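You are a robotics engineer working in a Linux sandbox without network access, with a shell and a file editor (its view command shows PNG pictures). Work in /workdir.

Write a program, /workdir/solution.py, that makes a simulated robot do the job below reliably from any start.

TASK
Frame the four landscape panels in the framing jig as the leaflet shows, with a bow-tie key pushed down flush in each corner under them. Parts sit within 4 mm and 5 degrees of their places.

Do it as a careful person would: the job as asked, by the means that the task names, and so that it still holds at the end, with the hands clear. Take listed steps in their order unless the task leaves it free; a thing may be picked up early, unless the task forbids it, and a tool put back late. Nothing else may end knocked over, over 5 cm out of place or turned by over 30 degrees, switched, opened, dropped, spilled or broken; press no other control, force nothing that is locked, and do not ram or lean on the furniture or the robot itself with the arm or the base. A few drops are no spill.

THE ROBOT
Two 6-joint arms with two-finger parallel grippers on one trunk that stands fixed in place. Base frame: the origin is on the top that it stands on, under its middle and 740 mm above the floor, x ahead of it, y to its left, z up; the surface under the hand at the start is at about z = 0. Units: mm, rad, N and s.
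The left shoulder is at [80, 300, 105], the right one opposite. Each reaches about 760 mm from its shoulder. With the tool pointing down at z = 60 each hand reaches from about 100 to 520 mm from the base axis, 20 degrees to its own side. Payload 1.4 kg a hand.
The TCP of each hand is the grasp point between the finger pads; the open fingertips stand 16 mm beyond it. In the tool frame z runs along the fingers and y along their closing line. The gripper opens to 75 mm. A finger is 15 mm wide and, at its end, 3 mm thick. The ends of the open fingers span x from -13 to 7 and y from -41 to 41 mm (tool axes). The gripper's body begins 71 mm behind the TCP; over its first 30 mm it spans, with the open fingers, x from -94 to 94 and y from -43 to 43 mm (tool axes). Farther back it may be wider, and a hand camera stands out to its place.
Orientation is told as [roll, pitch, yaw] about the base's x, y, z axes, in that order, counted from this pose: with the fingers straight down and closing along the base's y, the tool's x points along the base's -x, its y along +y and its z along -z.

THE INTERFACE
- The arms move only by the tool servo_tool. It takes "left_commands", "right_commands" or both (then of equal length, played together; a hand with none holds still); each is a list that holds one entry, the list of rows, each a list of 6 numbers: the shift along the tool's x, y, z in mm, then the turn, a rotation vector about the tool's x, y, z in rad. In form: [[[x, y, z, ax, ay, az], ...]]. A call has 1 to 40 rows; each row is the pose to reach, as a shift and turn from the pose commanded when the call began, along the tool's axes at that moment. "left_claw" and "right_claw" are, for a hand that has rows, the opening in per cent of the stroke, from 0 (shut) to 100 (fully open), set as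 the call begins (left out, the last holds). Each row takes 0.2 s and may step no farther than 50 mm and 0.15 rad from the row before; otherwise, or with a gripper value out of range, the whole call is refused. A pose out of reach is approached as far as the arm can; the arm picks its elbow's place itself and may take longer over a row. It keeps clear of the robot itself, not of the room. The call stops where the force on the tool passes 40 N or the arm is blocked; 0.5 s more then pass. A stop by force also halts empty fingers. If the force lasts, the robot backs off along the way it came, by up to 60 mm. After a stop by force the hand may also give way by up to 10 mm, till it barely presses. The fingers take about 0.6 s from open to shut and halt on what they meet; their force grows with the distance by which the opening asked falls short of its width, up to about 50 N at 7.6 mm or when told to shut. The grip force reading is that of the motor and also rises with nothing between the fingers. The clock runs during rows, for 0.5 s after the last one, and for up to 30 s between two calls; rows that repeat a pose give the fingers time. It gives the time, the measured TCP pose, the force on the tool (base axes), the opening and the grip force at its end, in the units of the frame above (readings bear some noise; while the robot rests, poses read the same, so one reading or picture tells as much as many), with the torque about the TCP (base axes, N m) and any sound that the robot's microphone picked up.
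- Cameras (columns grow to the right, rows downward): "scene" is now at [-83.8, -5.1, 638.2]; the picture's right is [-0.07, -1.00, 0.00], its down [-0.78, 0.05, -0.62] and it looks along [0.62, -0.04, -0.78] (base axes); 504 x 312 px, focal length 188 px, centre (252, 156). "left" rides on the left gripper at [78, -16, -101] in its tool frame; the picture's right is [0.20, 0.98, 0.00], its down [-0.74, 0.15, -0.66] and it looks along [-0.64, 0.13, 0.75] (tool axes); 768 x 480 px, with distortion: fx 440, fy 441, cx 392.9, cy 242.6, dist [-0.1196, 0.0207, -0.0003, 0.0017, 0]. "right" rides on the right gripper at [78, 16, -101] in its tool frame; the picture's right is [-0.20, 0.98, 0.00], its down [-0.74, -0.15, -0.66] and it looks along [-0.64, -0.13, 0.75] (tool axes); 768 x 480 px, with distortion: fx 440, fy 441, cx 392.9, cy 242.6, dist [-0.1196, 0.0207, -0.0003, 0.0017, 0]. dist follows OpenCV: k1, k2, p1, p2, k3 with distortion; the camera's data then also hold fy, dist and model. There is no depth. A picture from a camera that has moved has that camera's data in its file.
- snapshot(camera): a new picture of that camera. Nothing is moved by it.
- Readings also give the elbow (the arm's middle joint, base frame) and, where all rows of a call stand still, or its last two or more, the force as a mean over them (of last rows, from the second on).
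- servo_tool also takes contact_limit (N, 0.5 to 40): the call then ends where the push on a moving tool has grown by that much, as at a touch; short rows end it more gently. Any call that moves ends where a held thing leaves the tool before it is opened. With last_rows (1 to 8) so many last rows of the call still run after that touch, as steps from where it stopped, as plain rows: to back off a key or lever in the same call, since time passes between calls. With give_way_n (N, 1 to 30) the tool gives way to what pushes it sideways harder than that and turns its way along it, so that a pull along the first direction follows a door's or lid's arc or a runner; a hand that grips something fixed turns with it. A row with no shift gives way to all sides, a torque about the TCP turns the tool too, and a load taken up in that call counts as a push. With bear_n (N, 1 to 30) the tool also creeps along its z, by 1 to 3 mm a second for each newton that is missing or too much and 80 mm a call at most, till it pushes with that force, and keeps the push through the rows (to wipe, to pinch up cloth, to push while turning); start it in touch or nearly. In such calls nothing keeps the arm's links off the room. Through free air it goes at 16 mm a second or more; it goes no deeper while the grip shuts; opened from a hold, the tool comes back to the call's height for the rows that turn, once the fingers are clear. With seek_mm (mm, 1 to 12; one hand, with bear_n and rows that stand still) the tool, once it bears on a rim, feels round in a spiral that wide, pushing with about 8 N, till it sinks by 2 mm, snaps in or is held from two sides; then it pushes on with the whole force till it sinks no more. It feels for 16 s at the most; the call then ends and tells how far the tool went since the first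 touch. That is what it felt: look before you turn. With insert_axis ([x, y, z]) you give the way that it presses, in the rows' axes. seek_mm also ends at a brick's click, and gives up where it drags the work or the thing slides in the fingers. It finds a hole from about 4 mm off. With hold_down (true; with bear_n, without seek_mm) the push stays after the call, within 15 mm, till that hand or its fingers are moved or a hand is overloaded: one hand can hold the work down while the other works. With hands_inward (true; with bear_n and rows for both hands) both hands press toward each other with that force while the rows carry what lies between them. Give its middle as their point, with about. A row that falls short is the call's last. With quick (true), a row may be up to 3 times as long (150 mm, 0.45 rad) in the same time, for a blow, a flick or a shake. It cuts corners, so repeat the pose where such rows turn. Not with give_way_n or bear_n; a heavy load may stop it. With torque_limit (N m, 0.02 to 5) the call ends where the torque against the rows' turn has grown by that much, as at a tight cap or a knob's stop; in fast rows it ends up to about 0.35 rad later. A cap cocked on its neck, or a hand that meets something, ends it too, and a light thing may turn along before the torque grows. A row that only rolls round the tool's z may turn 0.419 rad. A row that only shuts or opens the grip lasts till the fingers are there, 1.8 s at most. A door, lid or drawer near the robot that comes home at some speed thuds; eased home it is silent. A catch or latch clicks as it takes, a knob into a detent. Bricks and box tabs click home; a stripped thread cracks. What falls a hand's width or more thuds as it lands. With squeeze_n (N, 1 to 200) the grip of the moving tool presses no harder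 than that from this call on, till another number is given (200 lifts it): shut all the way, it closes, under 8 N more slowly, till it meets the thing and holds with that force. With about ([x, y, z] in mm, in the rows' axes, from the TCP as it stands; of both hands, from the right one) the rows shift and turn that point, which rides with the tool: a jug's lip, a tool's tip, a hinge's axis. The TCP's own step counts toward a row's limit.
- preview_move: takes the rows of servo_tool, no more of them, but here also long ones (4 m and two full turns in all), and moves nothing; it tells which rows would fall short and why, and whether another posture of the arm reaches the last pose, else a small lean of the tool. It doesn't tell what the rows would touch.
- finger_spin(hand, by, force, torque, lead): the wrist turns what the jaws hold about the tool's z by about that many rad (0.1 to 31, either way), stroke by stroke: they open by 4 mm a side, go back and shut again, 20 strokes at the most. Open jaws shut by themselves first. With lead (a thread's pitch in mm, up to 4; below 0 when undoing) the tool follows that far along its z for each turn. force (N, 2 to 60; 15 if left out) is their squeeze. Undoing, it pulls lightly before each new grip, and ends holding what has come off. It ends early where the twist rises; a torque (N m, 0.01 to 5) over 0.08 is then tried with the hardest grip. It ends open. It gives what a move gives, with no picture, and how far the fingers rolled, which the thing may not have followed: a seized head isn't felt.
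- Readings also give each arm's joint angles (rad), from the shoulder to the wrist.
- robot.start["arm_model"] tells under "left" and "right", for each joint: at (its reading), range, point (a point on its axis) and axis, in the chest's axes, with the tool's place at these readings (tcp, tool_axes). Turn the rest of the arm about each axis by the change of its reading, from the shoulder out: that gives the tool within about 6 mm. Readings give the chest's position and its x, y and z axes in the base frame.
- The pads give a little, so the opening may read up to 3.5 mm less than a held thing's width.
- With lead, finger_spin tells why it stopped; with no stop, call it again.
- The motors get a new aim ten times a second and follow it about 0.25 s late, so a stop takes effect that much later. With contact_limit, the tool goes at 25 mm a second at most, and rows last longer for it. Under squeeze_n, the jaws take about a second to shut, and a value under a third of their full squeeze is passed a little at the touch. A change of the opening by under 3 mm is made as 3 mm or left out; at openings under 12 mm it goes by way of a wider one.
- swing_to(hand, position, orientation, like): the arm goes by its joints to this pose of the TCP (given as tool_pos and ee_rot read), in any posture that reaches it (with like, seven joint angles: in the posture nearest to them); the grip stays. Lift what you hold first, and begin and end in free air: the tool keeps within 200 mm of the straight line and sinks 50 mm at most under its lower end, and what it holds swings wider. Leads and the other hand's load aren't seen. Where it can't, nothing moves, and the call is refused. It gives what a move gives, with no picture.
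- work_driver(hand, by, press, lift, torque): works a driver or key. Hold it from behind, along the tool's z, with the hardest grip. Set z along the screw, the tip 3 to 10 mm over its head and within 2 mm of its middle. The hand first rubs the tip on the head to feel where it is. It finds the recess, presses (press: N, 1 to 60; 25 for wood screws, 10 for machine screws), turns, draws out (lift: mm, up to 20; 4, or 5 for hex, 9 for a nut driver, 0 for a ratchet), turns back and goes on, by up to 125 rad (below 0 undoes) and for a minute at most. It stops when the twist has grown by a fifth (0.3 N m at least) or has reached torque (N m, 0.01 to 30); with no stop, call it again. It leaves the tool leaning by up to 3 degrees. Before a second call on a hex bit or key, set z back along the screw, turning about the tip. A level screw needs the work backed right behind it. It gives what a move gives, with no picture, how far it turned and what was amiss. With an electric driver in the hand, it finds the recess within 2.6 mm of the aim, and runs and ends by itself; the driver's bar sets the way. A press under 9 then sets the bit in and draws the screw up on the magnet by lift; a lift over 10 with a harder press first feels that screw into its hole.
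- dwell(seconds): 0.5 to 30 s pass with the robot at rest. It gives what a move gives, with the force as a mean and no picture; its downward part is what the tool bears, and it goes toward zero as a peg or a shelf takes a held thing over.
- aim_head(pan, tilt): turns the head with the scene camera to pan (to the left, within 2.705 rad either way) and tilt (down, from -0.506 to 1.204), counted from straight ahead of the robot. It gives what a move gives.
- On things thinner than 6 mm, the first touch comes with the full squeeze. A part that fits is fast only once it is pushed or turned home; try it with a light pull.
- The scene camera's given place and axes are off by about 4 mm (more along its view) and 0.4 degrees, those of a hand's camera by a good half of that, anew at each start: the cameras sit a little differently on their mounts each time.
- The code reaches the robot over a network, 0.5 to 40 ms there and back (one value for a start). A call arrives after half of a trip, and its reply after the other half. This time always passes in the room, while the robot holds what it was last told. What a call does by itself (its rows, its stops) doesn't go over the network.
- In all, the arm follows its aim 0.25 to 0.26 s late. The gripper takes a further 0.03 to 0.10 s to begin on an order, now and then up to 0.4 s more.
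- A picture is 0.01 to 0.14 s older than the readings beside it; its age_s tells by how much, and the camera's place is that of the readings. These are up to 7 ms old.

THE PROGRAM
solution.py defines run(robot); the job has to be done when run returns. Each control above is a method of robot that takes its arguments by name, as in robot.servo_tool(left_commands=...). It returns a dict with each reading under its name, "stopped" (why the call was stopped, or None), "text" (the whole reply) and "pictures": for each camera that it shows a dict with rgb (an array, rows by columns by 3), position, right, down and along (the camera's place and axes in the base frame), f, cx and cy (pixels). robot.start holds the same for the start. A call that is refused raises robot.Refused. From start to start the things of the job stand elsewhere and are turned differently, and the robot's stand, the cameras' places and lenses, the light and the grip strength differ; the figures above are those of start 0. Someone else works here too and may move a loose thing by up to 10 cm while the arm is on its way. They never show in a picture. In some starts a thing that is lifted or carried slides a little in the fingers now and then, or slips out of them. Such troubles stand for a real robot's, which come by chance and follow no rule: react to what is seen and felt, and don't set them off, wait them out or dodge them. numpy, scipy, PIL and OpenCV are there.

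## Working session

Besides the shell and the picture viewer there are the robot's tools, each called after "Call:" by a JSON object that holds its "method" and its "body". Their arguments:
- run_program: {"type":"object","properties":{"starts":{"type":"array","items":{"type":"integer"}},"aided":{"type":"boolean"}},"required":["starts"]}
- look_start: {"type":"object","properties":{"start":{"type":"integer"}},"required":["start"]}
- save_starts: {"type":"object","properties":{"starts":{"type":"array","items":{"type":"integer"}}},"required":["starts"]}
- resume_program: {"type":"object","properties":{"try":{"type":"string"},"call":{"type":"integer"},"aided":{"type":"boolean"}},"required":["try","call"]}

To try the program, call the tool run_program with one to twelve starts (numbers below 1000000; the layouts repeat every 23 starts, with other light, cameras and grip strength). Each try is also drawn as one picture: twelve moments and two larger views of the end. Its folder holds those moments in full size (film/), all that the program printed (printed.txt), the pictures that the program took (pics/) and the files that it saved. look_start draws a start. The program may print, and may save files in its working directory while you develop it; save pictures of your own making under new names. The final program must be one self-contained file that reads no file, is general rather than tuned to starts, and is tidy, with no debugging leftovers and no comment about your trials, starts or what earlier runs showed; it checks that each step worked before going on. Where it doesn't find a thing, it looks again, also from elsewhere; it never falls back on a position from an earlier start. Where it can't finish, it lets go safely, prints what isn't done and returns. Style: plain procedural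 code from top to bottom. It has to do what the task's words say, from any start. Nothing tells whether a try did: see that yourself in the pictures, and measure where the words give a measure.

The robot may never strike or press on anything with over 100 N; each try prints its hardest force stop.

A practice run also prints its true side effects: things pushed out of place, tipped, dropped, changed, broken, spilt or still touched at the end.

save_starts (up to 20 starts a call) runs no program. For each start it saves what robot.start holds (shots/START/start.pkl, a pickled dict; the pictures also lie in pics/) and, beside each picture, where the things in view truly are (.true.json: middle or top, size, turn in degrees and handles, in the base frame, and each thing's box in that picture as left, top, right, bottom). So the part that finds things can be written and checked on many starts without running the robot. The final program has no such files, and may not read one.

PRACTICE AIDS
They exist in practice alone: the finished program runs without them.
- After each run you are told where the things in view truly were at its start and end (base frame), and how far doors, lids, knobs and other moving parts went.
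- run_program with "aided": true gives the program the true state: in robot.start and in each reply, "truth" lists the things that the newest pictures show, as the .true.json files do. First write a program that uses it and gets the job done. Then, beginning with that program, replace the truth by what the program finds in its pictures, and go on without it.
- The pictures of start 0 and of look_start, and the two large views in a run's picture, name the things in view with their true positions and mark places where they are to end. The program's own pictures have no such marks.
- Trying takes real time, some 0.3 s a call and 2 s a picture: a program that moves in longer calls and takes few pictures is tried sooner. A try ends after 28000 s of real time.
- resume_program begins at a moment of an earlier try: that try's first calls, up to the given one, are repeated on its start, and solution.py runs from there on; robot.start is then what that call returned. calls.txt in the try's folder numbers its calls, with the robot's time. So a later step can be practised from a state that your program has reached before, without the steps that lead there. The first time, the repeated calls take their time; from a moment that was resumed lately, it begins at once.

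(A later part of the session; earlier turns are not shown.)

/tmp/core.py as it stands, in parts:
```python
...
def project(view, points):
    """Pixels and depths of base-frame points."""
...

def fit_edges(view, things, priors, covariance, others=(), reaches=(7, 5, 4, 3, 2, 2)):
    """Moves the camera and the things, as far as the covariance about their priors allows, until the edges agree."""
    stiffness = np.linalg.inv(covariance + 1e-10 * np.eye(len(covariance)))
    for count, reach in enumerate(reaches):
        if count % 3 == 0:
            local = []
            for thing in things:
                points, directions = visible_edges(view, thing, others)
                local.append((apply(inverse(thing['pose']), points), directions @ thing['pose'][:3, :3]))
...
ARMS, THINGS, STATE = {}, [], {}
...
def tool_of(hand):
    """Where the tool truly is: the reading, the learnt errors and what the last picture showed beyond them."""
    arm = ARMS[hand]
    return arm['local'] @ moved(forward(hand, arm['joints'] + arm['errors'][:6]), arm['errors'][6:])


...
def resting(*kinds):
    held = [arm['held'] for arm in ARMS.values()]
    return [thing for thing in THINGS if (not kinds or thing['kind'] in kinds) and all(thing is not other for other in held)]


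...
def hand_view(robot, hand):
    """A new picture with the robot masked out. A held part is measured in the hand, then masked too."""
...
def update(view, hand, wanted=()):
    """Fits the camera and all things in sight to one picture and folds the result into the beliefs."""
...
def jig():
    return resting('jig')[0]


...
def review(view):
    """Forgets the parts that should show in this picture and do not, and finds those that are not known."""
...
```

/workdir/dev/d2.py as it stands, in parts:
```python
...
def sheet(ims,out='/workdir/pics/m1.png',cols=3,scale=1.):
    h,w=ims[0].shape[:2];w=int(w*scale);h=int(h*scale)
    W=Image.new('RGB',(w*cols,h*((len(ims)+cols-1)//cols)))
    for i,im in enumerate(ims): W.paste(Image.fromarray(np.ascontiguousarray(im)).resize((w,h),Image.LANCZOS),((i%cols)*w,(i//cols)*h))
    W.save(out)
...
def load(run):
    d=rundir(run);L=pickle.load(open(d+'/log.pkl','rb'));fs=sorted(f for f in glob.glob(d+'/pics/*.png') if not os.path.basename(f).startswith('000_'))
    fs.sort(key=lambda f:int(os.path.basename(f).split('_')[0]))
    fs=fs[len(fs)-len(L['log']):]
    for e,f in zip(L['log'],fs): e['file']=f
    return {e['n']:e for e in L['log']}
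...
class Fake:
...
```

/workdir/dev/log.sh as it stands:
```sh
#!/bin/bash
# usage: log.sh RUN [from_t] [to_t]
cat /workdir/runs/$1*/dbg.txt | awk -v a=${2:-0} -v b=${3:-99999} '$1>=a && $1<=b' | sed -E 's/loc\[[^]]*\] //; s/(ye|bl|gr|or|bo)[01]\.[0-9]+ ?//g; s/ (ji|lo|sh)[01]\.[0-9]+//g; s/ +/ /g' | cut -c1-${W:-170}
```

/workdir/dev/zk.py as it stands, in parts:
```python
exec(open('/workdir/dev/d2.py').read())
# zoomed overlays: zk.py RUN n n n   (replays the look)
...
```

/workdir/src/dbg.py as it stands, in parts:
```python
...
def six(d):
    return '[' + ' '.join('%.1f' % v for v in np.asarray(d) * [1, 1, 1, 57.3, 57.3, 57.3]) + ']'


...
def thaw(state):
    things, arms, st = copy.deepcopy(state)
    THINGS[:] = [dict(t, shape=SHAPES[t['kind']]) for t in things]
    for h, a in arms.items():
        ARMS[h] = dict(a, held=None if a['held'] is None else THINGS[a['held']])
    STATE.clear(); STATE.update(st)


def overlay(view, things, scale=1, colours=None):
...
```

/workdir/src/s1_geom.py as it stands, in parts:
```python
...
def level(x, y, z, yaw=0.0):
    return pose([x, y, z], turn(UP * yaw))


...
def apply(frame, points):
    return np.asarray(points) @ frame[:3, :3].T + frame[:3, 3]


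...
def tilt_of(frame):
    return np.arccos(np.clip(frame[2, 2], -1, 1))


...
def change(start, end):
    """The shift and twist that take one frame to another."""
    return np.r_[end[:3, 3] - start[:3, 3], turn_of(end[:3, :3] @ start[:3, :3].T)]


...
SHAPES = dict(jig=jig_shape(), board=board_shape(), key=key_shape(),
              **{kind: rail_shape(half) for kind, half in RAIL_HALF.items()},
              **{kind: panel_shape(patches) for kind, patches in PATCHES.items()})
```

```bash
cd /workdir && cat > dev/ev.py <<'EOF'
import sys,re,glob
for r in sys.argv[1:]:
  for f in sorted(glob.glob('/workdir/runs/%s*/dbg.txt'%r)):
    out=[];
    for l in open(f):
        p=l.split()
        if len(p)<2: continue
        if p[1]=='PLAN':
            m=re.match(r'\s*(\S+) PLAN (\w+) \[\s*(-?\d+)\.\s+(-?\d+)\.\] (\w+) (\w+) \[\s*(-?\d+)\.\s+(-?\d+)\.\] pitch (\d+) cost (\S+)',l)
            t,k,x,y,h,fin,gx,gy,pi,c=m.groups()
            e='%d:%s(%s,%s)%s%s%s'%(float(t),k[:2],x,y,h[0].upper(),pi,'' if fin=='final' else '>relay')
        elif p[1]=='DONE': e='=%s#%s'%(p[3],p[5])
        elif p[1]=='STOP': e='STOP' if 'left the tool' not in l else ''
        elif p[1]=='PRINT':
            s=' '.join(p[2:])
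            for a,b in [('no way to move','NOWAY'),('slipped','SLIP'),('between the blocks','NODOWN'),('into its notches','NOTCH'),('missed','MISS'),('crashed','CRASH'),('cannot be seen','UNSEEN'),('can be found','NOTFOUND'),('flush','FLUSH'),('pegs','PEGS'),('finished','FINISHED')]:
                if a in s: s=b
            e='!'+s[:70]
        else: continue
        if not e: continue
        if out and out[-1][0]==e: out[-1][1]+=1
        else: out.append([e,1])
    print(f.split('/')[3], ' '.join(e+('x%d'%n if n>1 else '') for e,n in out)[:int(__import__('os').environ.get('W',900))])
EOF
python3 dev/ev.py 025
```

```text
025_start46 81:lo(313,-391)R9 =1#57 124:lo(322,79)R17 =2#83 160:sh(475,272)L17 =1#118 221:sh(425,-550)R26>relay =1#141 262:sh(261,-295)R0 !NODOWN 352:sh(385,-299)R0 !NODOWN 443:sh(386,-300)R0 !NODOWN 534:sh(386,-298)R0 !NODOWN 625:sh(386,-299)R0 !NODOWN 715:sh(384,-300)R0 !NODOWN 806:sh(384,-300)R0 !NODOWN 896:sh(385,-300)R0 !CRASH
025_start47 82:lo(312,-368)R9 =0#29 85:lo(329,-393)R9 =1#62 132:lo(322,93)R17 !SLIP 156:lo(385,-153)R9 =2#109 202:sh(429,276)L17 !NODOWN 256:sh(311,100)L9 =1#185 319:sh(441,-566)R9 =2#222 382:ke(136,-530)R17 !NOTCH 505:ke(188,-488)R17 =1#325 563:ke(384,-375)R17 =2#360 619:ke(202,178)L9 =3#395 684:ke(208,307)L9>relay =3#418 721:ke(134,-0)R9 =4#462 809:gr(341,-516)R9 !CRASH
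025_start48 81:lo(305,-331)R9 =1#62 130:lo(312,136)R34 !NODOWN 200:lo(134,-75)R9 =2#138 248:sh(418,300)L9 =1#179 317:sh(428,-480)R0 =2#227 396:ke(257,-619)R17 =1#263 457:ke(165,187)L0 =2#306 532:ke(154,-562)R9 !NOTCH 669:ke(159,-199)R17 !MISS 754:ke(159,-199)R9 !MISS 792:ke(159,-199)R17 !MISS 847:ke(160,-199)R0 !MISS 910:ke(159,-199)R17 !CRASH
025_start49 82:lo(318,-364)R9 =1#58 127:lo(313,71)R17 =2#90 171:sh(431,226)L17 =0#93 183:sh(410,171)L17 =1#128 241:sh(448,-582)R34>relay =1#151 289:sh(111,-123)R0 =2#178 332:ke(316,-615)R9 =1#212 389:ke(122,-26)R17 =2#244 446:ke(249,357)L9 =3#283 !NOWAYx29 !the key parts could not all be placed !Not placed: 1 x key, 1 x green, 1 x yellow, 1 x orange, 1 x blue
025_start50 80:lo(326,-367)R9 =1#70 146:lo(317,90)R17 =2#99 190:sh(429,241)L17 =1#150 275:sh(438,-525)R9 !SLIP 308:sh(428,-441)R9 =2#210 376:ke(111,-12)R17 !NOTCH 496:ke(117,-577)R17 !NOTCH 639:ke(365,76)R26 =1#389 694:ke(391,75)R34 =2#422 748:ke(174,-372)R26 =2#424 753:ke(193,337)L50>relay =2#427 769:ke(190,330)L25>relay =2#429 !NOWAYx5 791:ke(191,331)L63>relay =2#441 799:ke(191,331)L38>relay !CRASH
025_start53 83:lo(320,-320)R9 =1#58 129:lo(328,127)R34 =2#88 177:sh(440,284)L9 !NODOWN 228:sh(312,126)L9 =1#156 282:sh(444,-470)R0 =2#193 344:ke(143,-507)R17 =1#227 402:ke(136,50)L9 =2#260 467:ke(195,352)L9 !MISS 486:ke(194,349)L9 !MISS 515:ke(194,350)L9 !MISS 545:ke(194,350)L9 !MISS 575:ke(194,350)L9 !MISS 604:ke(194,350)L9 !MISS 633:ke(194,350)L9 !MISS 663:ke(194,350)L9 !MISS 692:ke(194,350)L9 !MISS 722:ke(194,350)L9 !MISS 752:ke(193,350)L9 !MISS 782:ke(194,350)L9 !MISS 812:ke(194,350)L9 !MISS 841:ke(194,350)L9 !MISS 870:ke(193,350)L9 !MISS 900:ke(193,350)L9 !MISS 930:ke(194,350)L9 !MISS 960:ke(193,350)L9 !MISS 990:ke(193,350)L9 !MISS 1020:ke(193,350)L9 !MISS 1050:ke(193,350)L9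 !CRASH
025_start54 83:lo(307,-367)R9 =1#69 145:lo(301,89)R26 =2#110 204:sh(485,-554)R34 =1#137 246:sh(472,278)L17>relay =1#140 258:sh(476,281)L34>relay =1#159 293:sh(111,-126)R9 =1#161 308:sh(122,-118)R9 =1#166 335:sh(100,-153)R9 =1#174 !there is no way for the right arm 392:sh(97,-150)R9 =1#206 403:sh(97,-150)R9 =1#214 415:sh(97,-150)R9 =1#222 425:sh(97,-150)R9 =1#230 437:sh(97,-151)R9 =1#238 447:sh(113,-134)R9 =1#246 459:sh(113,-134)R9 =1#254 469:sh(113,-134)R9 =1#262 480:sh(113,-134)R9 =1#270 489:sh(97,-151)R9 =1#278 499:sh(113,-134)R9 =1#286 511:sh(113,-134)R9 =1#294 522:sh(113,-134)R9 =1#302 !the short parts could not all be placed !Not placed: 1 x short, 4 x key, 1 x green, 1 x yellow, 1 x orange, 1 x
025_start55 82:lo(323,-367)R9 =1#62 134:lo(326,67)R17 =2#96 187:sh(448,-559)R17 =1#123 230:sh(491,220)L17 =1#126 241:sh(493,204)L17 =1#128 242:sh(501,214)L34 =2#174 314:ke(153,-39)R17 =1#207 379:ke(201,-601)R17 =2#240 441:ke(164,-473)R25>relay =2#260 478:ke(138,-0)R9 =3#309 !NOWAYx11 613:ke(177,310)L50>relay =3#342 617:ke(176,311)L9>relay =3#344 !NOWAY 629:ke(179,307)L63>relay =3#348 634:ke(177,308)L38>relay !MISS 673:ke(177,308)L38>relay !MISS 709:ke(177,307)L0>relay STOP !the left arm was stopped: stopped in row 16 (left hand): the arm was b 714:ke(177,307)L0>relay =3#389 !NOWAYx9 !the key parts could not all be placed !Not placed: 1 x key, 1 x green, 1 x yellow, 1 x orange, 1 x blue
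025_start56 83:lo(314,-317)R9 =1#71 145:lo(311,116)R26 !NODOWN 204:lo(311,127)R26 !NODOWN 277:lo(311,126)R26 !NODOWN 324:lo(310,126)R26 !NODOWN 390:lo(312,127)R26 !NODOWN 447:lo(310,126)R26 !NODOWN 516:lo(309,127)R26 !NODOWN 588:lo(310,126)R26 !NODOWN 652:lo(310,126)R26 !NODOWN 721:lo(310,127)R26 !NODOWN 770:lo(310,126)R26 !CRASH
025_start58 79:lo(312,-313)R9 =1#58 122:lo(428,134)L34 =2#106 210:sh(449,-469)R0 =1#151 285:sh(479,314)L9 =1#154 !NOWAYx18 !the short parts could not all be placed !Not placed: 1 x short, 4 x key, 1 x green, 1 x yellow, 1 x orange, 1 x
025_start59 82:lo(301,-323)R9 =1#63 135:lo(321,118)R26 !NODOWN 177:lo(109,-24)R17 =2#117 213:sh(440,272)L9 !NODOWN 264:sh(310,126)L9 =1#191 326:sh(413,-481)R0 =2#220 376:ke(159,36)R17 =1#255 433:ke(155,-554)R17 !NOTCH 552:ke(385,-325)R9 =2#365 612:ke(289,-589)R63>relay =2#385 !NOWAYx11 !CRASH
025_start67 83:lo(331,-391)R9 =0#29 87:lo(322,66)R17 =1#60 142:lo(307,-406)R9 =2#92 189:sh(482,214)L34 !NODOWN 239:sh(360,77)L17 !NODOWN 285:sh(360,76)L17 =1#201 357:sh(444,-549)R9 =1#250 434:sh(321,-270)R9 =2#294 495:ke(47,-555)R9 !NOTCH 615:ke(359,-375)R9 =1#402 674:ke(210,115)R17 =2#440 739:ke(177,-517)R0 =3#475 800:ke(171,297)L9 !CRASH
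```

```bash
cd /workdir && echo 46; W=190 dev/log.sh 025_start46 262 335; echo 56; W=190 dev/log.sh 025_start56 145 200; echo 47;  W=190 dev/log.sh 025_start47 215 245; echo 53;  W=190 dev/log.sh 025_start53 190 220
```

```text
46
 262.0 look 141 r 
 262.0 DONE short 1 call 141
 262.0 PLAN short [ 261. -295.] right final [ 409. -127.] pitch 0 cost 1.0 open 27.8
 265.6 look 143 r ke0.77
 272.1 look 147 r 
 277.6 look 150 r 
 283.1 look 153 r 
 284.8 look 155 r 
 287.9 look 158 r ke0.84 | held 0.94
 287.9 picked w 9.3 grip err [3.0 -0.1 3.0 0.1 -0.7 -0.1]
 291.2 look 160 r | held 0.86 off[-4.5 -4.5 55.4 1.0 0.2 -0.2]
 299.2 look 164 r | held 0.87 off[1.2 -5.2 49.3 -0.2 -0.2 -0.0]
 307.0 look 168 r | held 0.87 off[1.2 -5.7 51.9 -0.5 -0.1 0.1]
 314.8 look 172 r | held 0.86 off[1.0 -3.9 51.7 -0.3 -0.4 0.0]
 322.7 look 176 r | held 0.86 off[0.6 -5.0 52.0 -0.6 -0.2 -0.2]
 330.6 look 180 r | held 0.87 off[1.6 -6.0 50.5 -0.6 -0.2 -0.1]
56
 145.8 look 71 r ke0.79 TRUE[1.0 0.0 0.4 t0 y0] | off[0.7 -0.0 1.7 0.1 -0.1 -0.1]
 145.8 DONE long 1 call 71
 145.8 PLAN long [311. 116.] right final [ 388. -100.] pitch 26 cost 0.5 open 27.8
 149.4 look 73 r
 155.8 look 77 r
 158.7 look 79 r
 160.5 look 81 r
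 163.8 look 84 r | held 0.95
 163.8 picked w 9.5 grip err [-0.1 0.3 1.0 -0.3 -0.2 0.0]
 167.2 look 86 r | held 0.90 off[-4.5 -0.5 52.1 0.5 0.6 -0.4]
 175.6 look 90 r | held 0.92 off[-1.5 4.0 20.6 0.1 0.2 -0.1] TRUE[-3.0 3.0 21.4 t1 y0]
 178.6 look 92 r | held 0.92 off[0.5 4.2 21.1 -0.1 0.0 -0.0] TRUE[-2.0 1.0 22.4 t1 y0]
 181.4 look 94 r | held 0.91 off[0.8 4.5 22.1 0.1 0.0 -0.0] TRUE[-2.0 0.0 24.4 t1 y0]
 184.2 look 96 r | held 0.91 off[1.8 4.2 21.0 0.0 -0.1 -0.0] TRUE[-2.0 -2.0 23.4 t1 y0]
 187.1 look 98 r | held 0.91 off[-2.2 5.4 23.7 -0.2 -0.0 0.0] TRUE[-3.0 -4.0 24.4 t1 y0]
 188.9 look 100 r | held 0.90 off[-1.7 0.8 11.6 -0.4 -0.0 0.0] TRUE[-2.0 -7.0 12.4 t1 y0]
 188.9 PRINT the long rail does not go down between the blocks
 190.5 look 102 r | held 0.91 off[-1.4 -5.1 53.9 -0.2 0.0 -0.0]
 195.0 look 104 r | held 0.94
47
 220.4 look 116 l 
 223.3 look 118 l 
 225.0 look 120 l 
 228.2 look 123 l | held 0.92
 228.2 picked w 9.5 grip err [0.9 0.2 -1.9 -0.2 -0.2 0.1]
 231.5 look 125 l | held 0.89 off[7.1 -1.7 44.1 -0.6 -1.7 -0.0]
 239.6 look 129 l | held 0.89 off[-0.5 -1.9 41.8 -0.1 -0.1 -0.1]
 244.5 ease [0.3 -0.9 14.5 0.6 0.1 -0.3] aim [-0.0 -0.0 3.0 -0.0 0.0 0.0] F [0.3 0.6 3. ]
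 244.5 look 132 l | held 0.91 off[0.2 -1.8 14.6 0.7 0.2 -0.3] TRUE[2.0 -4.0 13.4 t1 y0]
 244.5 PRINT the short rail does not go down between the blocks
53
 193.7 look 94 l 
 195.4 look 96 l 
 198.6 look 99 l | held 0.95
 198.6 picked w 9.4 grip err [-0.4 0.3 1.0 -0.6 -0.0 -0.1]
 201.6 look 101 l | held 0.92 off[5.2 -3.2 48.5 -0.0 0.0 -0.3]
 209.6 look 105 l | held 0.94 off[0.0 -2.4 39.8 -0.4 0.5 -0.4]
 212.4 look 107 l | held 0.91 off[0.8 -2.6 43.8 -0.0 -0.1 -0.1]
 217.3 ease [-1.4 1.9 7.3 0.8 0.4 0.2] aim [0.0 0.0 3.0 -0.0 0.0 0.0] F [ 1.2 -0.5 -0.2]
 217.3 look 110 l | held 0.95 off[-2.2 1.1 7.4 0.8 0.4 0.3] TRUE[-2.0 0.0 7.4 t1 y0]
 217.3 PRINT the short rail does not go down between the blocks
 219.0 look 112 l | held 0.93 off[-2.2 0.8 53.2 0.8 0.2 0.3]
```

```bash
cd /workdir && awk '$1>=160 && $1<=190' runs/025_start56/dbg.txt | cut -c1-200; cat dev/mj.py | head -30; python3 dev/mj.py 025_start56 3 0.65 86-100
```

```text
 160.5 look 81 r loc[-1.0 -0.2 -1.4 -0.5 0.1 0.4] ji0.77 bl0.94 lo0.90
 163.8 look 84 r loc[-0.2 -0.2 -0.9 -0.4 0.2 0.2] ji0.67 bl0.95 | held 0.95
 163.8 picked w 9.5 grip err [-0.1 0.3 1.0 -0.3 -0.2 0.0]
 167.2 look 86 r loc[-0.4 -0.2 1.2 -0.0 0.0 0.0] lo0.93 bo0.79 | held 0.90 off[-4.5 -0.5 52.1 0.5 0.6 -0.4]
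 175.6 look 90 r loc[-0.2 -0.3 0.9 0.1 -0.2 0.0] ji0.74 lo0.91 bo0.83 | held 0.92 off[-1.5 4.0 20.6 0.1 0.2 -0.1] TRUE[-3.0 3.0 21.4 t1 y0]
 178.6 look 92 r loc[-1.1 0.8 -0.2 0.1 -0.1 0.0] ji0.74 lo0.91 bo0.83 | held 0.92 off[0.5 4.2 21.1 -0.1 0.0 -0.0] TRUE[-2.0 1.0 22.4 t1 y0]
 181.4 look 94 r loc[-1.8 1.3 -0.3 0.1 -0.1 0.0] ji0.70 lo0.91 bo0.79 | held 0.91 off[0.8 4.5 22.1 0.1 0.0 -0.0] TRUE[-2.0 0.0 24.4 t1 y0]
 184.2 look 96 r loc[-2.8 2.2 -1.2 0.1 0.0 -0.0] ji0.69 lo0.80 bo0.82 | held 0.91 off[1.8 4.2 21.0 0.0 -0.1 -0.0] TRUE[-2.0 -2.0 23.4 t1 y0]
 187.1 look 98 r loc[-0.9 0.0 0.6 0.1 -0.1 0.0] ji0.62 lo0.90 bo0.82 | held 0.91 off[-2.2 5.4 23.7 -0.2 -0.0 0.0] TRUE[-3.0 -4.0 24.4 t1 y0]
 188.9 look 100 r loc[0.6 -1.2 1.6 0.0 -0.3 0.0] ji0.67 lo0.89 bo0.85 | held 0.90 off[-1.7 0.8 11.6 -0.4 -0.0 0.0] TRUE[-2.0 -7.0 12.4 t1 y0]
 188.9 PRINT the long rail does not go down between the blocks
import sys,glob
from PIL import Image,ImageDraw
run,cols,scale=sys.argv[1],int(sys.argv[2]),float(sys.argv[3]);d=glob.glob(f'/workdir/runs/{run}*')[0]
fs=sorted(glob.glob(d+'/dbg_*.jpg'));num=lambda f:int(f.split('_')[-1][:-4])
sel=[];crop=None
for a in sys.argv[4:]:
    if a.startswith('c'): crop=tuple(map(int,a[1:].split(',')))
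    elif '-' in a: lo,hi=map(int,a.split('-'));sel+=[f for f in fs if lo<=num(f)<=hi]
    else: sel+=[f for f in fs if num(f)==int(a)]
fs=sel or fs
w,h=(768,480) if crop is None else (crop[2]-crop[0],crop[3]-crop[1]);w,h=int(w*scale),int(h*scale)
W=Image.new('RGB',(w*cols,h*((len(fs)+cols-1)//cols)))
for i,f in enumerate(fs):
    im=Image.open(f);im=(im.crop(crop) if crop else im).resize((w,h),Image.LANCZOS);ImageDraw.Draw(im).text((4,h-14),str(num(f)),fill=(0,255,0));W.paste(im,((i%cols)*w,(i//cols)*h))
W.save('/workdir/pics/m1.png')
```

View /workdir/pics/m1.png

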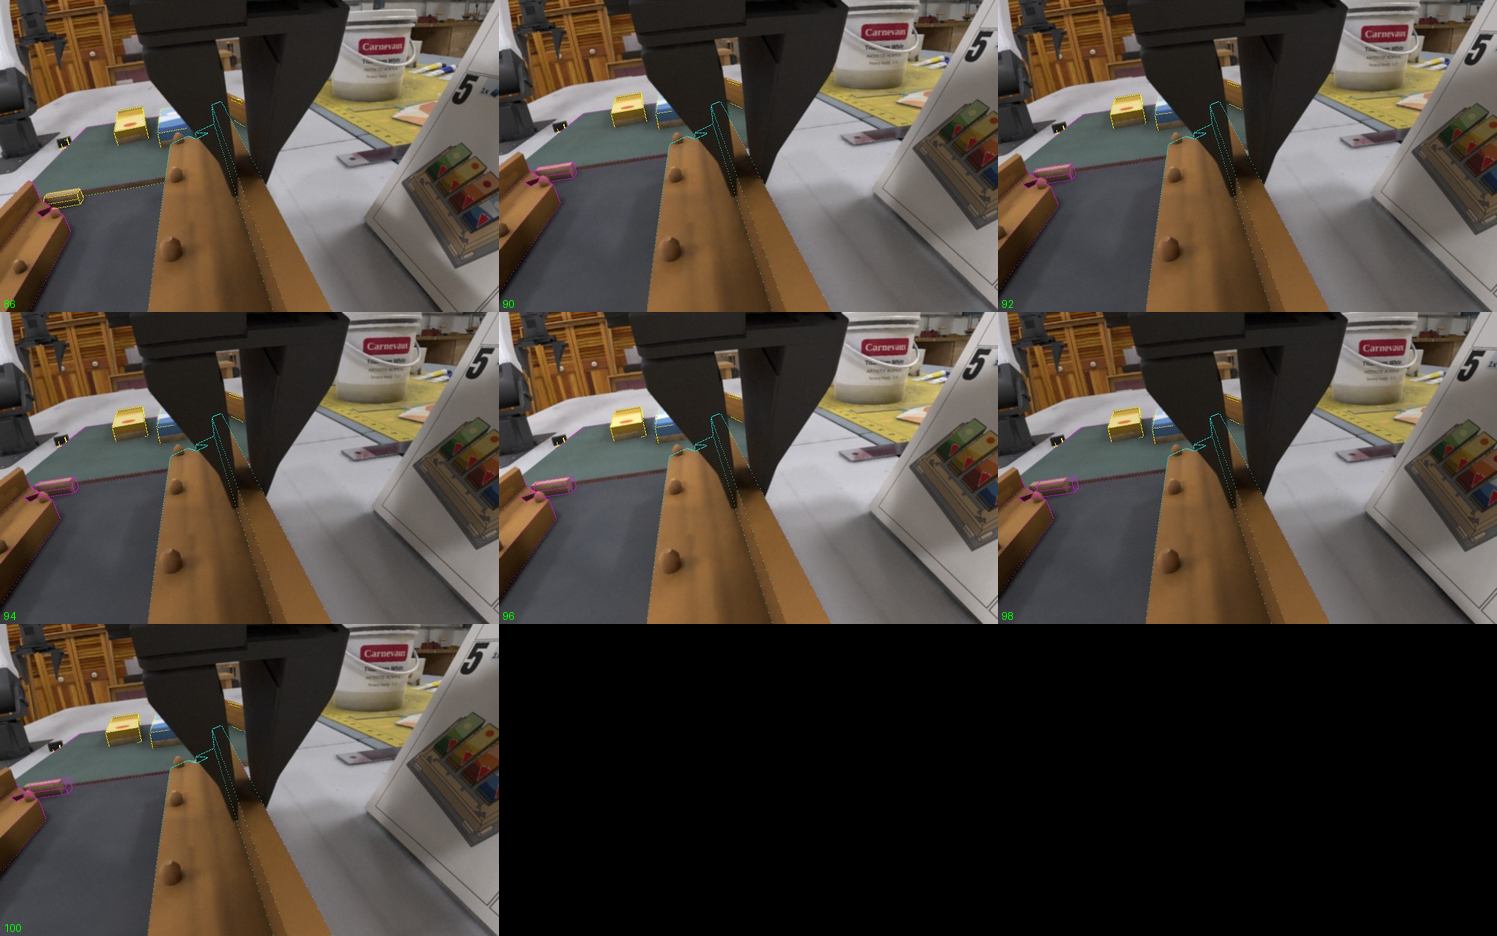

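```bash
cd /workdir && python3 dev/mj.py 025_start56 2 2.4 90 94 98 100 c0,180,300,400; cat dev/d2.py | head -40; ls runs/025_start56/pics | head -5
```

```text
import json,sys,glob,os
exec(open('/tmp/core.py').read());exec(open('/workdir/src/dbg.py').read())
def true_things(tr):
    out=[]
    for t in tr:
        k=KIND.get(t['name'].split()[0])
        if k and 'leaflet' not in t['name'] and ('board' in t['name'] or k!='board'):
            T=level(*t['centre'],np.radians(t['yaw']))@pose([0,0,-t['size'][2]/2]);out.append(dict(kind=k,shape=SHAPES[k],pose=T,tilt=t.get('tilt',0)))
    return out
def sheet(ims,out='/workdir/pics/m1.png',cols=3,scale=1.):
    h,w=ims[0].shape[:2];w=int(w*scale);h=int(h*scale)
    W=Image.new('RGB',(w*cols,h*((len(ims)+cols-1)//cols)))
    for i,im in enumerate(ims): W.paste(Image.fromarray(np.ascontiguousarray(im)).resize((w,h),Image.LANCZOS),((i%cols)*w,(i//cols)*h))
    W.save(out)
def rundir(run): return glob.glob(f'/workdir/runs/{run}*')[0]
def load(run):
    d=rundir(run);L=pickle.load(open(d+'/log.pkl','rb'));fs=sorted(f for f in glob.glob(d+'/pics/*.png') if not os.path.basename(f).startswith('000_'))
    fs.sort(key=lambda f:int(os.path.basename(f).split('_')[0]))
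    fs=fs[len(fs)-len(L['log']):]
    for e,f in zip(L['log'],fs): e['file']=f
    return {e['n']:e for e in L['log']}
def pic_of(e): return dict(e['pic'],rgb=np.array(Image.open(e['file']).convert('RGB')))
class Fake:
    def __init__(s,e): s.e=e
    def snapshot(s,camera): return dict(pictures={camera:pic_of(s.e)})
000_left.json
000_left.png
000_right.json
000_right.png
000_scene.json
```

View /workdir/pics/m1.png

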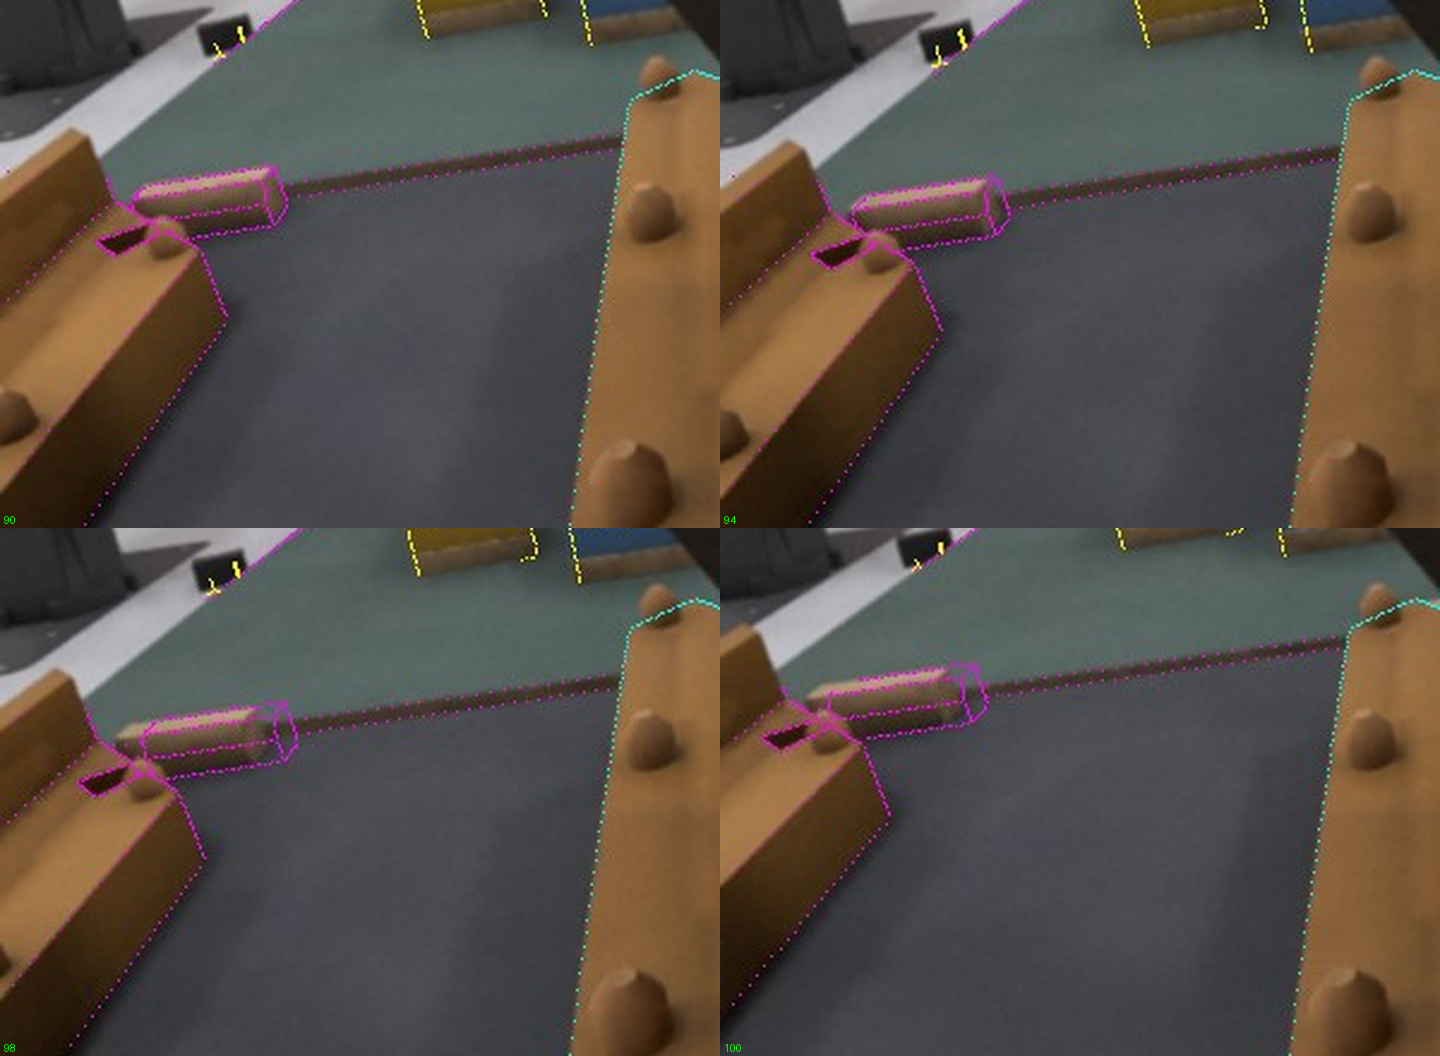

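```bash
cd /workdir && cat > dev/t30.py <<'EOF'
exec(open('/workdir/dev/d2.py').read())
run=sys.argv[1]; L=load(run)
_slip=slip_of
def slip_of(view,thing,others,span):
    s=_slip(view,thing,others,span)
    if np.any(s): print('    slip',thing['kind'],s, 'weak %.2f'%thing['weakest'])
    return s
_scan=scan
def scan(view,shape,frame,span,swing,screens=None):
    r=_scan(view,shape,frame,span,swing,screens); print('    scan',[k for k in SHAPES if SHAPES[k] is shape],'%.0f'%span,six(change(frame,r[0]))); return r
after_look=lambda *a:None
lo,hi=map(int,sys.argv[2].split('-'))
for n in L:
    if lo<=n<=hi and L[n]['camera']!='scene':
        e=L[n]; thaw(e['state']); hand=e['camera']
        b={id(t):t['pose'] for t in THINGS}; t0=tool_of(hand)
        sd=np.sqrt(np.diag(STATE['covariance'])[jig()['slot']])
        view=hand_view(Fake(e),hand); update(view,hand)
        print(n,'tool',six(change(t0,tool_of(hand))),'jigsd',six(sd),' '.join(t['kind'][:2]+six(change(b[id(t)],t['pose'])) for t in resting() if t['seen']))
EOF
python3 dev/t30.py 025_start56 84-100
```

```text
84 tool [0.7 -0.5 0.2 -0.0 0.1 -0.2] jigsd [0.7 0.8 0.1 0.0 0.0 0.2] ji[0.0 0.0 -0.0 0.0 0.0 -0.0] bl[0.0 -0.2 0.0 -0.0 -0.0 -0.0]
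    slip jig [16.8   0.11 -0.01] weak 0.21
86 tool [-0.4 -0.2 1.3 -0.1 0.0 0.0] jigsd [0.7 0.8 0.1 0.0 0.0 0.2] lo[0.3 -0.2 -0.3 -0.0 0.0 0.0] bo[0.0 0.2 0.0 0.0 0.0 -0.2]
    scan ['jig'] 13 [-13.9 0.0 0.0 -0.0 -0.0 -1.7]
    slip jig [10.2  -0.01 -0.01] weak 0.07
90 tool [0.2 -0.1 -0.2 0.1 -0.2 -0.0] jigsd [5.1 0.8 0.1 0.0 0.0 1.0] ji[0.7 0.0 0.0 0.0 0.0 -0.0] lo[0.2 -0.3 -0.4 -0.1 0.0 0.1] bo[0.2 -0.7 -0.0 -0.0 -0.0 0.1]
92 tool [-0.9 1.0 -1.1 -0.0 0.0 0.0] jigsd [1.0 0.8 0.1 0.0 0.0 0.3] ji[1.0 -0.0 0.0 0.0 0.0 0.1] lo[-0.1 0.1 -0.1 0.0 0.0 -0.0] bo[0.1 -0.1 -0.0 0.0 -0.0 0.0]
94 tool [-0.6 0.5 -0.1 0.1 0.0 0.0] jigsd [0.9 0.8 0.1 0.0 0.0 0.3] ji[0.8 -0.0 0.0 0.0 0.0 0.1] lo[-0.3 0.1 -0.1 0.0 0.0 -0.0] bo[0.1 -0.2 -0.0 0.0 -0.0 0.0]
96 tool [-1.1 1.0 -1.0 0.0 0.1 -0.0] jigsd [0.9 0.8 0.1 0.0 0.0 0.3] ji[0.7 -0.0 0.0 0.0 -0.0 0.1] lo[-0.4 0.0 -0.1 0.0 -0.0 0.0] bo[0.0 -0.3 -0.0 -0.0 -0.0 -0.0]
    slip jig [ 6.6   0.06 -0.  ] weak 0.14
98 tool [1.9 -2.2 1.9 -0.1 -0.2 0.0] jigsd [0.9 0.8 0.1 0.0 0.0 0.3] ji[5.4 0.0 -0.0 0.0 0.0 0.0] lo[-0.0 0.1 -0.1 0.0 0.0 -0.0] bo[-0.0 0.1 0.0 0.0 -0.0 0.0]
100 tool [1.6 -1.3 1.1 -0.0 -0.2 0.0] jigsd [1.0 0.8 0.1 0.0 0.0 0.3] ji[-0.7 0.0 -0.0 0.0 0.0 0.0] lo[0.3 0.1 -0.1 0.0 0.0 -0.1] bo[-0.0 0.1 0.0 -0.0 -0.0 -0.0]
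```

```bash
cd /workdir && echo 47; W=190 dev/log.sh 025_start47 405 490 | grep -v "^ *[0-9.]* look [0-9]* [rl] *$" | sed -E 's/ F \[.*//; s/\| held//' | head -42; echo 50; W=190 dev/log.sh 025_start50 400 450 | sed -E 's/ F \[.*//; s/\| held//' | head -24
```

```text
47
 405.2 look 236 r  0.74 off[0.9 -0.4 50.9 0.1 -0.0 0.6]
 408.7 look 238 r  0.66 off[0.3 5.1 19.6 11.4 0.1 0.1] TRUE[0.7 5.9 22.9 t12 y0]
 413.8 ease [-0.6 1.6 13.2 12.1 0.1 0.2] aim [0.0 -1.1 14.4 11.5 -0.0 0.0]
 416.8 ease [-0.8 0.5 12.0 0.5 -0.0 0.3] aim [0.0 -1.0 11.0 -0.0 -0.0 0.0]
 418.9 ease [-0.7 0.7 12.0 0.3 -0.1 0.4] aim [-0.0 0.0 9.5 -0.0 -0.0 0.0]
 418.9 look 242 r  0.66 off[-1.3 0.4 12.5 0.3 0.0 0.2] TRUE[-0.7 3.1 14.9 t1 y0]
 421.4 ease [-1.7 0.0 12.2 0.3 0.2 0.0] aim [-0.0 0.0 10.0 0.0 0.0 0.0]
 421.4 look 244 r  0.69 off[-1.2 0.3 12.4 0.1 0.1 0.1] TRUE[-0.7 3.1 14.9 t1 y0]
 423.9 ease [-1.5 0.5 12.0 0.3 0.2 0.1] aim [-0.0 0.0 9.9 -0.0 -0.0 -0.0]
 423.9 look 246 r  0.66 off[-1.2 0.2 12.4 0.0 0.2 0.1] TRUE[-0.7 3.1 14.9 t1 y0]
 433.7 look 251 r  0.60 off[-0.7 4.4 19.0 11.6 0.1 -0.1] TRUE[-0.7 3.1 19.9 t13 y0]
 439.1 ease [-0.8 3.9 14.2 12.5 0.0 0.3] aim [-0.0 -1.1 14.4 11.5 -0.0 -0.0]
 442.1 ease [-0.5 1.9 13.8 0.6 0.0 0.2] aim [0.0 -1.0 11.0 0.0 -0.0 -0.0]
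 444.2 ease [-0.2 2.1 14.0 0.5 0.1 0.3] aim [-0.0 0.0 11.3 0.0 -0.0 -0.0]
 444.2 look 255 r  0.65 off[-0.6 2.3 14.6 0.8 0.1 0.3] TRUE[-0.7 3.1 14.9 t2 y0]
 446.8 ease [-0.4 2.9 14.2 0.6 0.1 0.2] aim [-0.0 0.0 12.1 -0.0 0.0 -0.0]
 446.8 look 257 r  0.66 off[-0.6 2.2 14.6 0.6 0.0 0.2] TRUE[-0.7 3.1 14.9 t2 y0]
 449.3 ease [-1.7 1.9 14.2 0.4 0.1 0.2] aim [-0.0 0.0 12.1 0.0 0.0 0.0]
 449.3 look 259 r  0.68 off[-0.6 2.2 14.6 0.3 0.1 0.2] TRUE[-0.7 3.1 14.9 t1 y0]
 454.0 look 262 r  0.81 off[0.4 4.8 19.8 11.5 0.1 0.1] TRUE[0.0 3.8 19.9 t12 y0]
 459.1 ease [-0.8 3.8 14.7 12.4 0.1 0.2] aim [-0.0 -1.1 14.4 11.5 -0.0 0.0]
 462.1 ease [-0.8 1.5 14.5 0.4 0.1 0.4] aim [-0.0 -1.0 11.0 -0.0 -0.0 -0.0]
 464.2 ease [-0.2 2.0 14.7 0.6 0.0 0.2] aim [-0.0 0.0 12.0 -0.0 -0.0 -0.0]
 464.2 look 266 r  0.76 off[-0.1 2.4 15.0 0.8 -0.0 0.2] TRUE[0.0 2.4 14.9 t2 y0]
 466.7 ease [0.2 2.7 14.7 0.6 -0.1 0.4] aim [-0.0 0.0 12.5 -0.0 0.0 0.0]
 466.7 look 268 r  0.77 off[0.0 2.3 15.0 0.6 -0.1 0.3] TRUE[0.0 2.4 14.9 t2 y0]
 469.1 ease [-0.6 2.2 14.4 0.3 0.3 0.2] aim [-0.0 0.0 12.5 0.0 -0.0 0.0]
 469.1 look 270 r  0.77 off[0.0 2.2 15.0 0.3 0.1 0.2] TRUE[0.0 2.4 14.9 t1 y0]
 476.3 look 274 r  0.79 off[-0.4 3.3 19.4 11.3 0.2 0.0] TRUE[0.0 2.4 19.9 t12 y0]
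 481.4 ease [-1.1 2.7 15.2 12.3 0.1 0.1] aim [0.0 -1.1 14.4 11.5 -0.0 -0.0]
 484.3 ease [-0.7 1.8 14.8 0.8 -0.2 0.4] aim [-0.0 -1.0 11.0 -0.0 -0.0 0.0]
 486.5 ease [-0.4 2.4 14.8 0.5 -0.2 0.2] aim [-0.0 0.0 12.3 -0.0 -0.0 0.0]
 486.5 look 278 r  0.77 off[-0.1 3.4 15.1 0.7 -0.1 0.3] TRUE[0.0 3.8 14.9 t2 y0]
 489.1 ease [-0.3 3.2 14.7 0.7 -0.1 0.3] aim [-0.0 0.0 12.6 0.0 0.0 -0.0]
 489.1 look 280 r  0.81 off[-0.1 3.3 15.0 0.8 -0.1 0.3] TRUE[0.0 3.8 14.9 t2 y0]
50
 403.7 look 227 r  0.70 off[-0.4 3.8 19.7 11.5 -0.4 -0.3] TRUE[-0.7 4.5 21.9 t11 y0]
 408.7 ease [0.6 0.0 12.2 12.0 -0.1 -0.1] aim [0.0 -1.1 14.4 11.5 0.0 0.0]
 411.6 ease [-0.3 -1.0 12.5 0.1 0.2 -0.0] aim [0.0 -1.0 11.0 -0.0 -0.0 0.0]
 413.8 ease [-0.0 -1.0 12.6 -0.4 0.1 0.2] aim [0.0 0.0 10.0 -0.0 -0.0 0.0]
 413.8 look 231 r  0.70 off[0.2 -0.8 13.3 -0.5 0.0 0.2] TRUE[0.0 2.4 14.9 t1 y1]
 416.3 ease [0.0 -0.7 13.1 -0.1 0.1 0.1] aim [0.0 0.0 10.8 0.0 -0.0 -0.0]
 416.3 look 233 r  0.72 off[0.2 -0.8 13.3 -0.1 0.0 0.2] TRUE[0.0 2.4 14.9 t1 y1]
 418.8 ease [-0.3 -0.8 12.8 -0.2 0.1 0.1] aim [0.0 0.0 10.8 0.0 0.0 -0.0]
 418.8 look 235 r  0.74 off[0.2 -0.8 13.2 -0.4 0.1 0.2] TRUE[-0.7 1.7 14.9 t1 y1]
 423.6 look 238 r  0.69 off[-0.8 3.8 19.9 11.7 0.2 -0.3] TRUE[-1.4 2.4 19.9 t11 y0]
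 428.7 ease [-0.1 1.6 14.5 11.7 -0.0 0.4] aim [-0.0 -1.1 14.4 11.5 0.0 0.0]
 431.7 ease [-0.5 -0.1 13.7 -0.1 -0.1 0.2] aim [-0.0 -1.0 11.0 0.0 0.0 -0.0]
 433.8 ease [-0.3 0.1 13.7 -0.4 0.0 -0.1] aim [0.0 0.0 11.2 0.0 0.0 -0.0]
 433.8 look 242 r  0.58 off[0.5 0.2 14.1 -0.6 0.0 -0.0] TRUE[0.0 0.9 14.9 t1 y0]
 436.4 ease [0.1 0.4 13.8 -0.4 0.1 -0.0] aim [0.0 0.0 11.6 0.0 0.0 0.0]
 436.4 look 244 r  0.56 off[0.5 0.3 13.9 -0.4 0.0 -0.1] TRUE[0.0 0.9 13.9 t1 y0]
 438.8 ease [0.3 0.8 13.2 -0.3 0.0 0.0] aim [0.0 0.0 11.4 -0.0 0.0 0.0]
 438.8 look 246 r  0.55 off[0.6 0.3 13.8 -0.4 0.0 0.1] TRUE[0.0 0.9 13.9 t1 y0]
 443.7 look 249 r  0.60 off[-1.5 4.7 18.2 11.7 0.1 0.1] TRUE[-2.8 2.4 16.9 t12 y0]
 446.6 look 251 r  0.63 off[0.7 3.5 19.7 11.3 -0.2 0.2] TRUE[-0.7 1.7 18.9 t11 y0]
```

```bash
cd /workdir && cat dev/zk.py | head -30; W=150 dev/log.sh 025_start53 467 500; W=150 dev/log.sh 025_start48 669 760 | head -30
```

```text
exec(open('/workdir/dev/d2.py').read())
# zoomed overlays: zk.py RUN n n n   (replays the look)
run=sys.argv[1];L=load(run);ims=[]
for n in map(int,sys.argv[2:]):
    e=L[n];thaw(e['state']);hand=e['camera']
    view=hand_view(Fake(e),hand);arm=ARMS[hand]
    k=arm['held'] or min(resting('key'),key=lambda k:distance(k,tool_of(hand)) if False else distance(k['pose'],tool_of(hand)))
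    update(view,hand,[k] if arm['held'] is None else [])
    things=resting()+([dict(k,pose=held_pose(hand),inhand=True)] if arm['held'] is not None else [])
    P=things[-1]['pose'] if arm['held'] is not None else k['pose']
    print(n,'in tool',rel(tool_of(hand),P@pose(rotation=DOWNWARD)),'agree %.2f'%k['agreement'],P[:3,3])
    v=dict(view,image=255*(view['image']/255)**.5)
    c=(project(view,apply(P,[[0,0,7.]]))[0][0]*4).astype(int);im=overlay(v,things,4)
    im=np.pad(im,((300,300),(300,300),(0,0)))[c[1]+60:c[1]+540,c[0]+60:c[0]+540]
    ims.append(im[::-1,::-1])
sheet(ims,cols=4)
 467.1 look 260 l TRUE[0.0 -0.5 -0.1 t0 y-1] | off[0.2 -0.2 0.1 0.0 -0.0 0.0]
 467.1 DONE key 2 call 260
 467.1 PLAN key [195. 352.] left final [386. 15.] pitch 9 cost 1.4 open 42
 471.3 look 262 l ke0.91
 477.9 look 266 l ke0.83
 482.6 look 270 l ke0.78
 485.7 PRINT the grip on the key part missed
 486.9 PLAN key [194. 349.] left final [386. 16.] pitch 9 cost 1.8 open 42
 487.8 look 275 l ke0.91
 494.4 look 279 l ke0.91
 499.7 look 282 l ke0.91
 669.5 look 380 r ke0.81
 669.5 PLAN key [ 159. -199.] right final [372. 9.] pitch 17 cost 0.1 open 42
 675.1 look 382 r ke0.80
 694.4 look 388 r ke0.74
 707.4 look 393 r ke0.80
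 717.6 look 397 r ke0.82
 748.0 look 405 r ke0.68
 751.2 PRINT the grip on the key part missed
 754.6 PLAN key [ 159. -199.] right final [ 234. -215.] pitch 9 cost 0.0 open 42
 756.1 look 410 r ke0.71
```

```bash
cd /workdir && cat > dev/zk2.py <<'EOF'
exec(open('/workdir/dev/d2.py').read())
# zk2.py RUN:n[:x,y] ...  zoom on the key nearest to the tool (or to x,y) after replaying the look and review
ims=[];cache={}
for a in sys.argv[1:]:
    p=a.split(':');run,n=p[0],int(p[1])
    L=cache.setdefault(run,None) or load(run);cache[run]=L
    e=L[n];thaw(e['state']);hand=e['camera']
    view=hand_view(Fake(e),hand);update(view,hand)
    at=np.array([float(v) for v in p[2].split(',')]) if len(p)>2 else tool_of(hand)[:2,3]
    if len(p)>2: review(view)
    ks=[k for k in resting('key') if np.linalg.norm(k['pose'][:2,3]-at)<40]
    P=ks[0]['pose'] if ks else level(*at,5)
    print(a,P[:3,3],'tilt %.0f'%np.degrees(tilt_of(P)),'x-axis',P[:3,0],'agree %.2f merit %.2f'%(ks[0].get('agreement',0),ks[0]['merit']) if ks else 'none')
    v=dict(view,image=255*(view['image']/255)**.5)
    c=(project(view,apply(P,[[0,0,7.]]))[0][0]*4).astype(int);im=overlay(v,resting(),4)
    im=np.pad(im,((300,300),(300,300),(0,0)))[c[1]+110:c[1]+490,c[0]+110:c[0]+490]
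    ims.append(im[::-1,::-1])
sheet(ims,cols=4)
EOF
W=150 dev/log.sh 025_start49 517 530; W=150 dev/log.sh 025_start50 748 800 | grep -v NOWAY | head -30;  W=150 dev/log.sh 025_start59 612 700 | head -20; W=150 dev/log.sh 025_start55 545 660 | grep -v "no way" | head -30
```

```text
 517.3 look 283 l TRUE[0.0 -0.5 -0.1 t180 y0] | off[0.3 0.8 -0.0 -0.0 0.0 0.0]
 517.3 DONE key 3 call 283
 517.3 PRINT there is no way to move the key part as it seems to lie
 527.6 look 286 r 
 527.6 PRINT there is no way to move the key part as it seems to lie
 530.0 look 288 r 
 530.0 PRINT there is no way to move the key part as it seems to lie
 748.5 look 422 r TRUE[0.0 2.4 -0.1 t0 y-1] | off[0.1 -0.1 0.0 -0.0 -0.0 0.0]
 748.5 DONE key 2 call 422
 748.5 PLAN key [ 174. -372.] right final [257. -38.] pitch 26 cost 1.5 open 42
 753.7 look 424 r
 753.7 DONE key 2 call 424
 753.7 PLAN key [193. 337.] left relay [110. 0.] pitch 50 cost 7.0 open 32
 769.9 look 427 l ke0.84
 769.9 DONE key 2 call 427
 769.9 PLAN key [190. 330.] left relay [160. 0.] pitch 25 cost 5.7 open 42
 776.1 look 429 l 
 776.1 DONE key 2 call 429
 776.1 PRINT there is no way to move the key part as it seems to lie
 779.9 look 431 l 
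 779.9 PRINT there is no way to move the key part as it seems to lie
 782.9 look 433 l 
 782.9 PRINT there is no way to move the key part as it seems to lie
 785.8 look 435 l 
 785.8 PRINT there is no way to move the key part as it seems to lie
 788.3 look 437 l 
 788.3 PRINT there is no way to move the key part as it seems to lie
 791.0 look 439 l 
 791.0 PLAN key [191. 331.] left relay [110. 0.] pitch 63 cost 7.8 open 32
 799.7 look 441 l ke0.60
 799.7 DONE key 2 call 441
 799.7 PLAN key [191. 331.] left relay [110. 0.] pitch 38 cost 6.9 open 32
 612.0 look 365 r TRUE[0.0 0.9 -0.1 t0 y0] | off[0.4 -0.0 0.3 -0.0 -0.0 -0.0]
 612.0 DONE key 2 call 365
 612.0 PLAN key [ 289. -589.] right relay [135. -50.] pitch 63 cost 5.2 open 42
 623.1 look 367 r ke0.76
 627.1 look 370 r ke0.66 
 633.6 look 374 r ke0.64 
 636.7 look 377 r | held 0.83
 636.7 picked w 23.0 grip err [-0.1 0.3 -0.2 -0.3 0.0 0.0]
 652.6 look 380 r | held 0.65
 659.2 look 385 r 
 659.2 DONE key 2 call 385
 659.2 PRINT there is no way to move the key part as it seems to lie
 670.8 look 389 l 
 675.0 look 391 l 
 678.4 look 393 l 
 681.8 look 395 l 
 685.1 look 397 l 
 685.1 PRINT there is no way to move the key part as it seems to lie
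 688.1 look 399 l 
 692.3 look 401 l 
 545.9 ease [0.0 1.4 10.0 0.1 0.1 -0.2] aim [-0.0 -0.0 11.9 0.0 0.0 0.0] F [0.6 0.9 1.6]
 545.9 look 298 r | held 0.64 off[0.6 1.3 8.8 0.1 -0.2 -0.1] TRUE[0.0 2.4 9.9 t0 y0]
 553.1 ease [-0.1 0.0 -0.2 0.1 0.1 -0.3] F [ 0.3 -0.6 -0.1]
 555.3 ease [-0.2 -0.4 -0.3 0.1 0.1 -0.4] F [ 0.6 -0.4 0.5]
 557.4 ease [0.6 -0.2 0.7 0.1 0.0 -0.1] F [1.3 0.2 1.3]
 559.6 ease [1.3 1.1 0.2 0.2 -0.2 0.1] F [1.4 1. 3.2]
 559.6 look 306 r 
 562.8 look 309 r ke0.63 TRUE[0.0 2.4 -0.1 t0 y0] | off[0.6 0.5 0.0 -0.0 0.0 -0.0]
 562.8 DONE key 3 call 309
 567.0 look 311 r 
 577.8 look 314 l
 581.4 look 316 l
 584.9 look 318 l 
 588.3 look 320 l 
 591.8 look 322 l 
 594.1 look 324 l 
 596.5 look 326 l 
 598.8 look 328 l 
 601.3 look 330 l 
 603.5 look 332 l 
 605.9 look 334 l 
 608.5 look 336 l 
 610.7 look 338 l 
 613.1 look 340 l 
 613.1 PLAN key [177. 310.] left relay [110. 0.] pitch 50 cost 7.7 open 32
 617.5 look 342 l ke0.77
 617.5 DONE key 3 call 342
 617.5 PLAN key [176. 311.] left relay [110. 0.] pitch 9 cost 3.6 open 42
 624.6 look 344 l 
 624.6 DONE key 3 call 344
```

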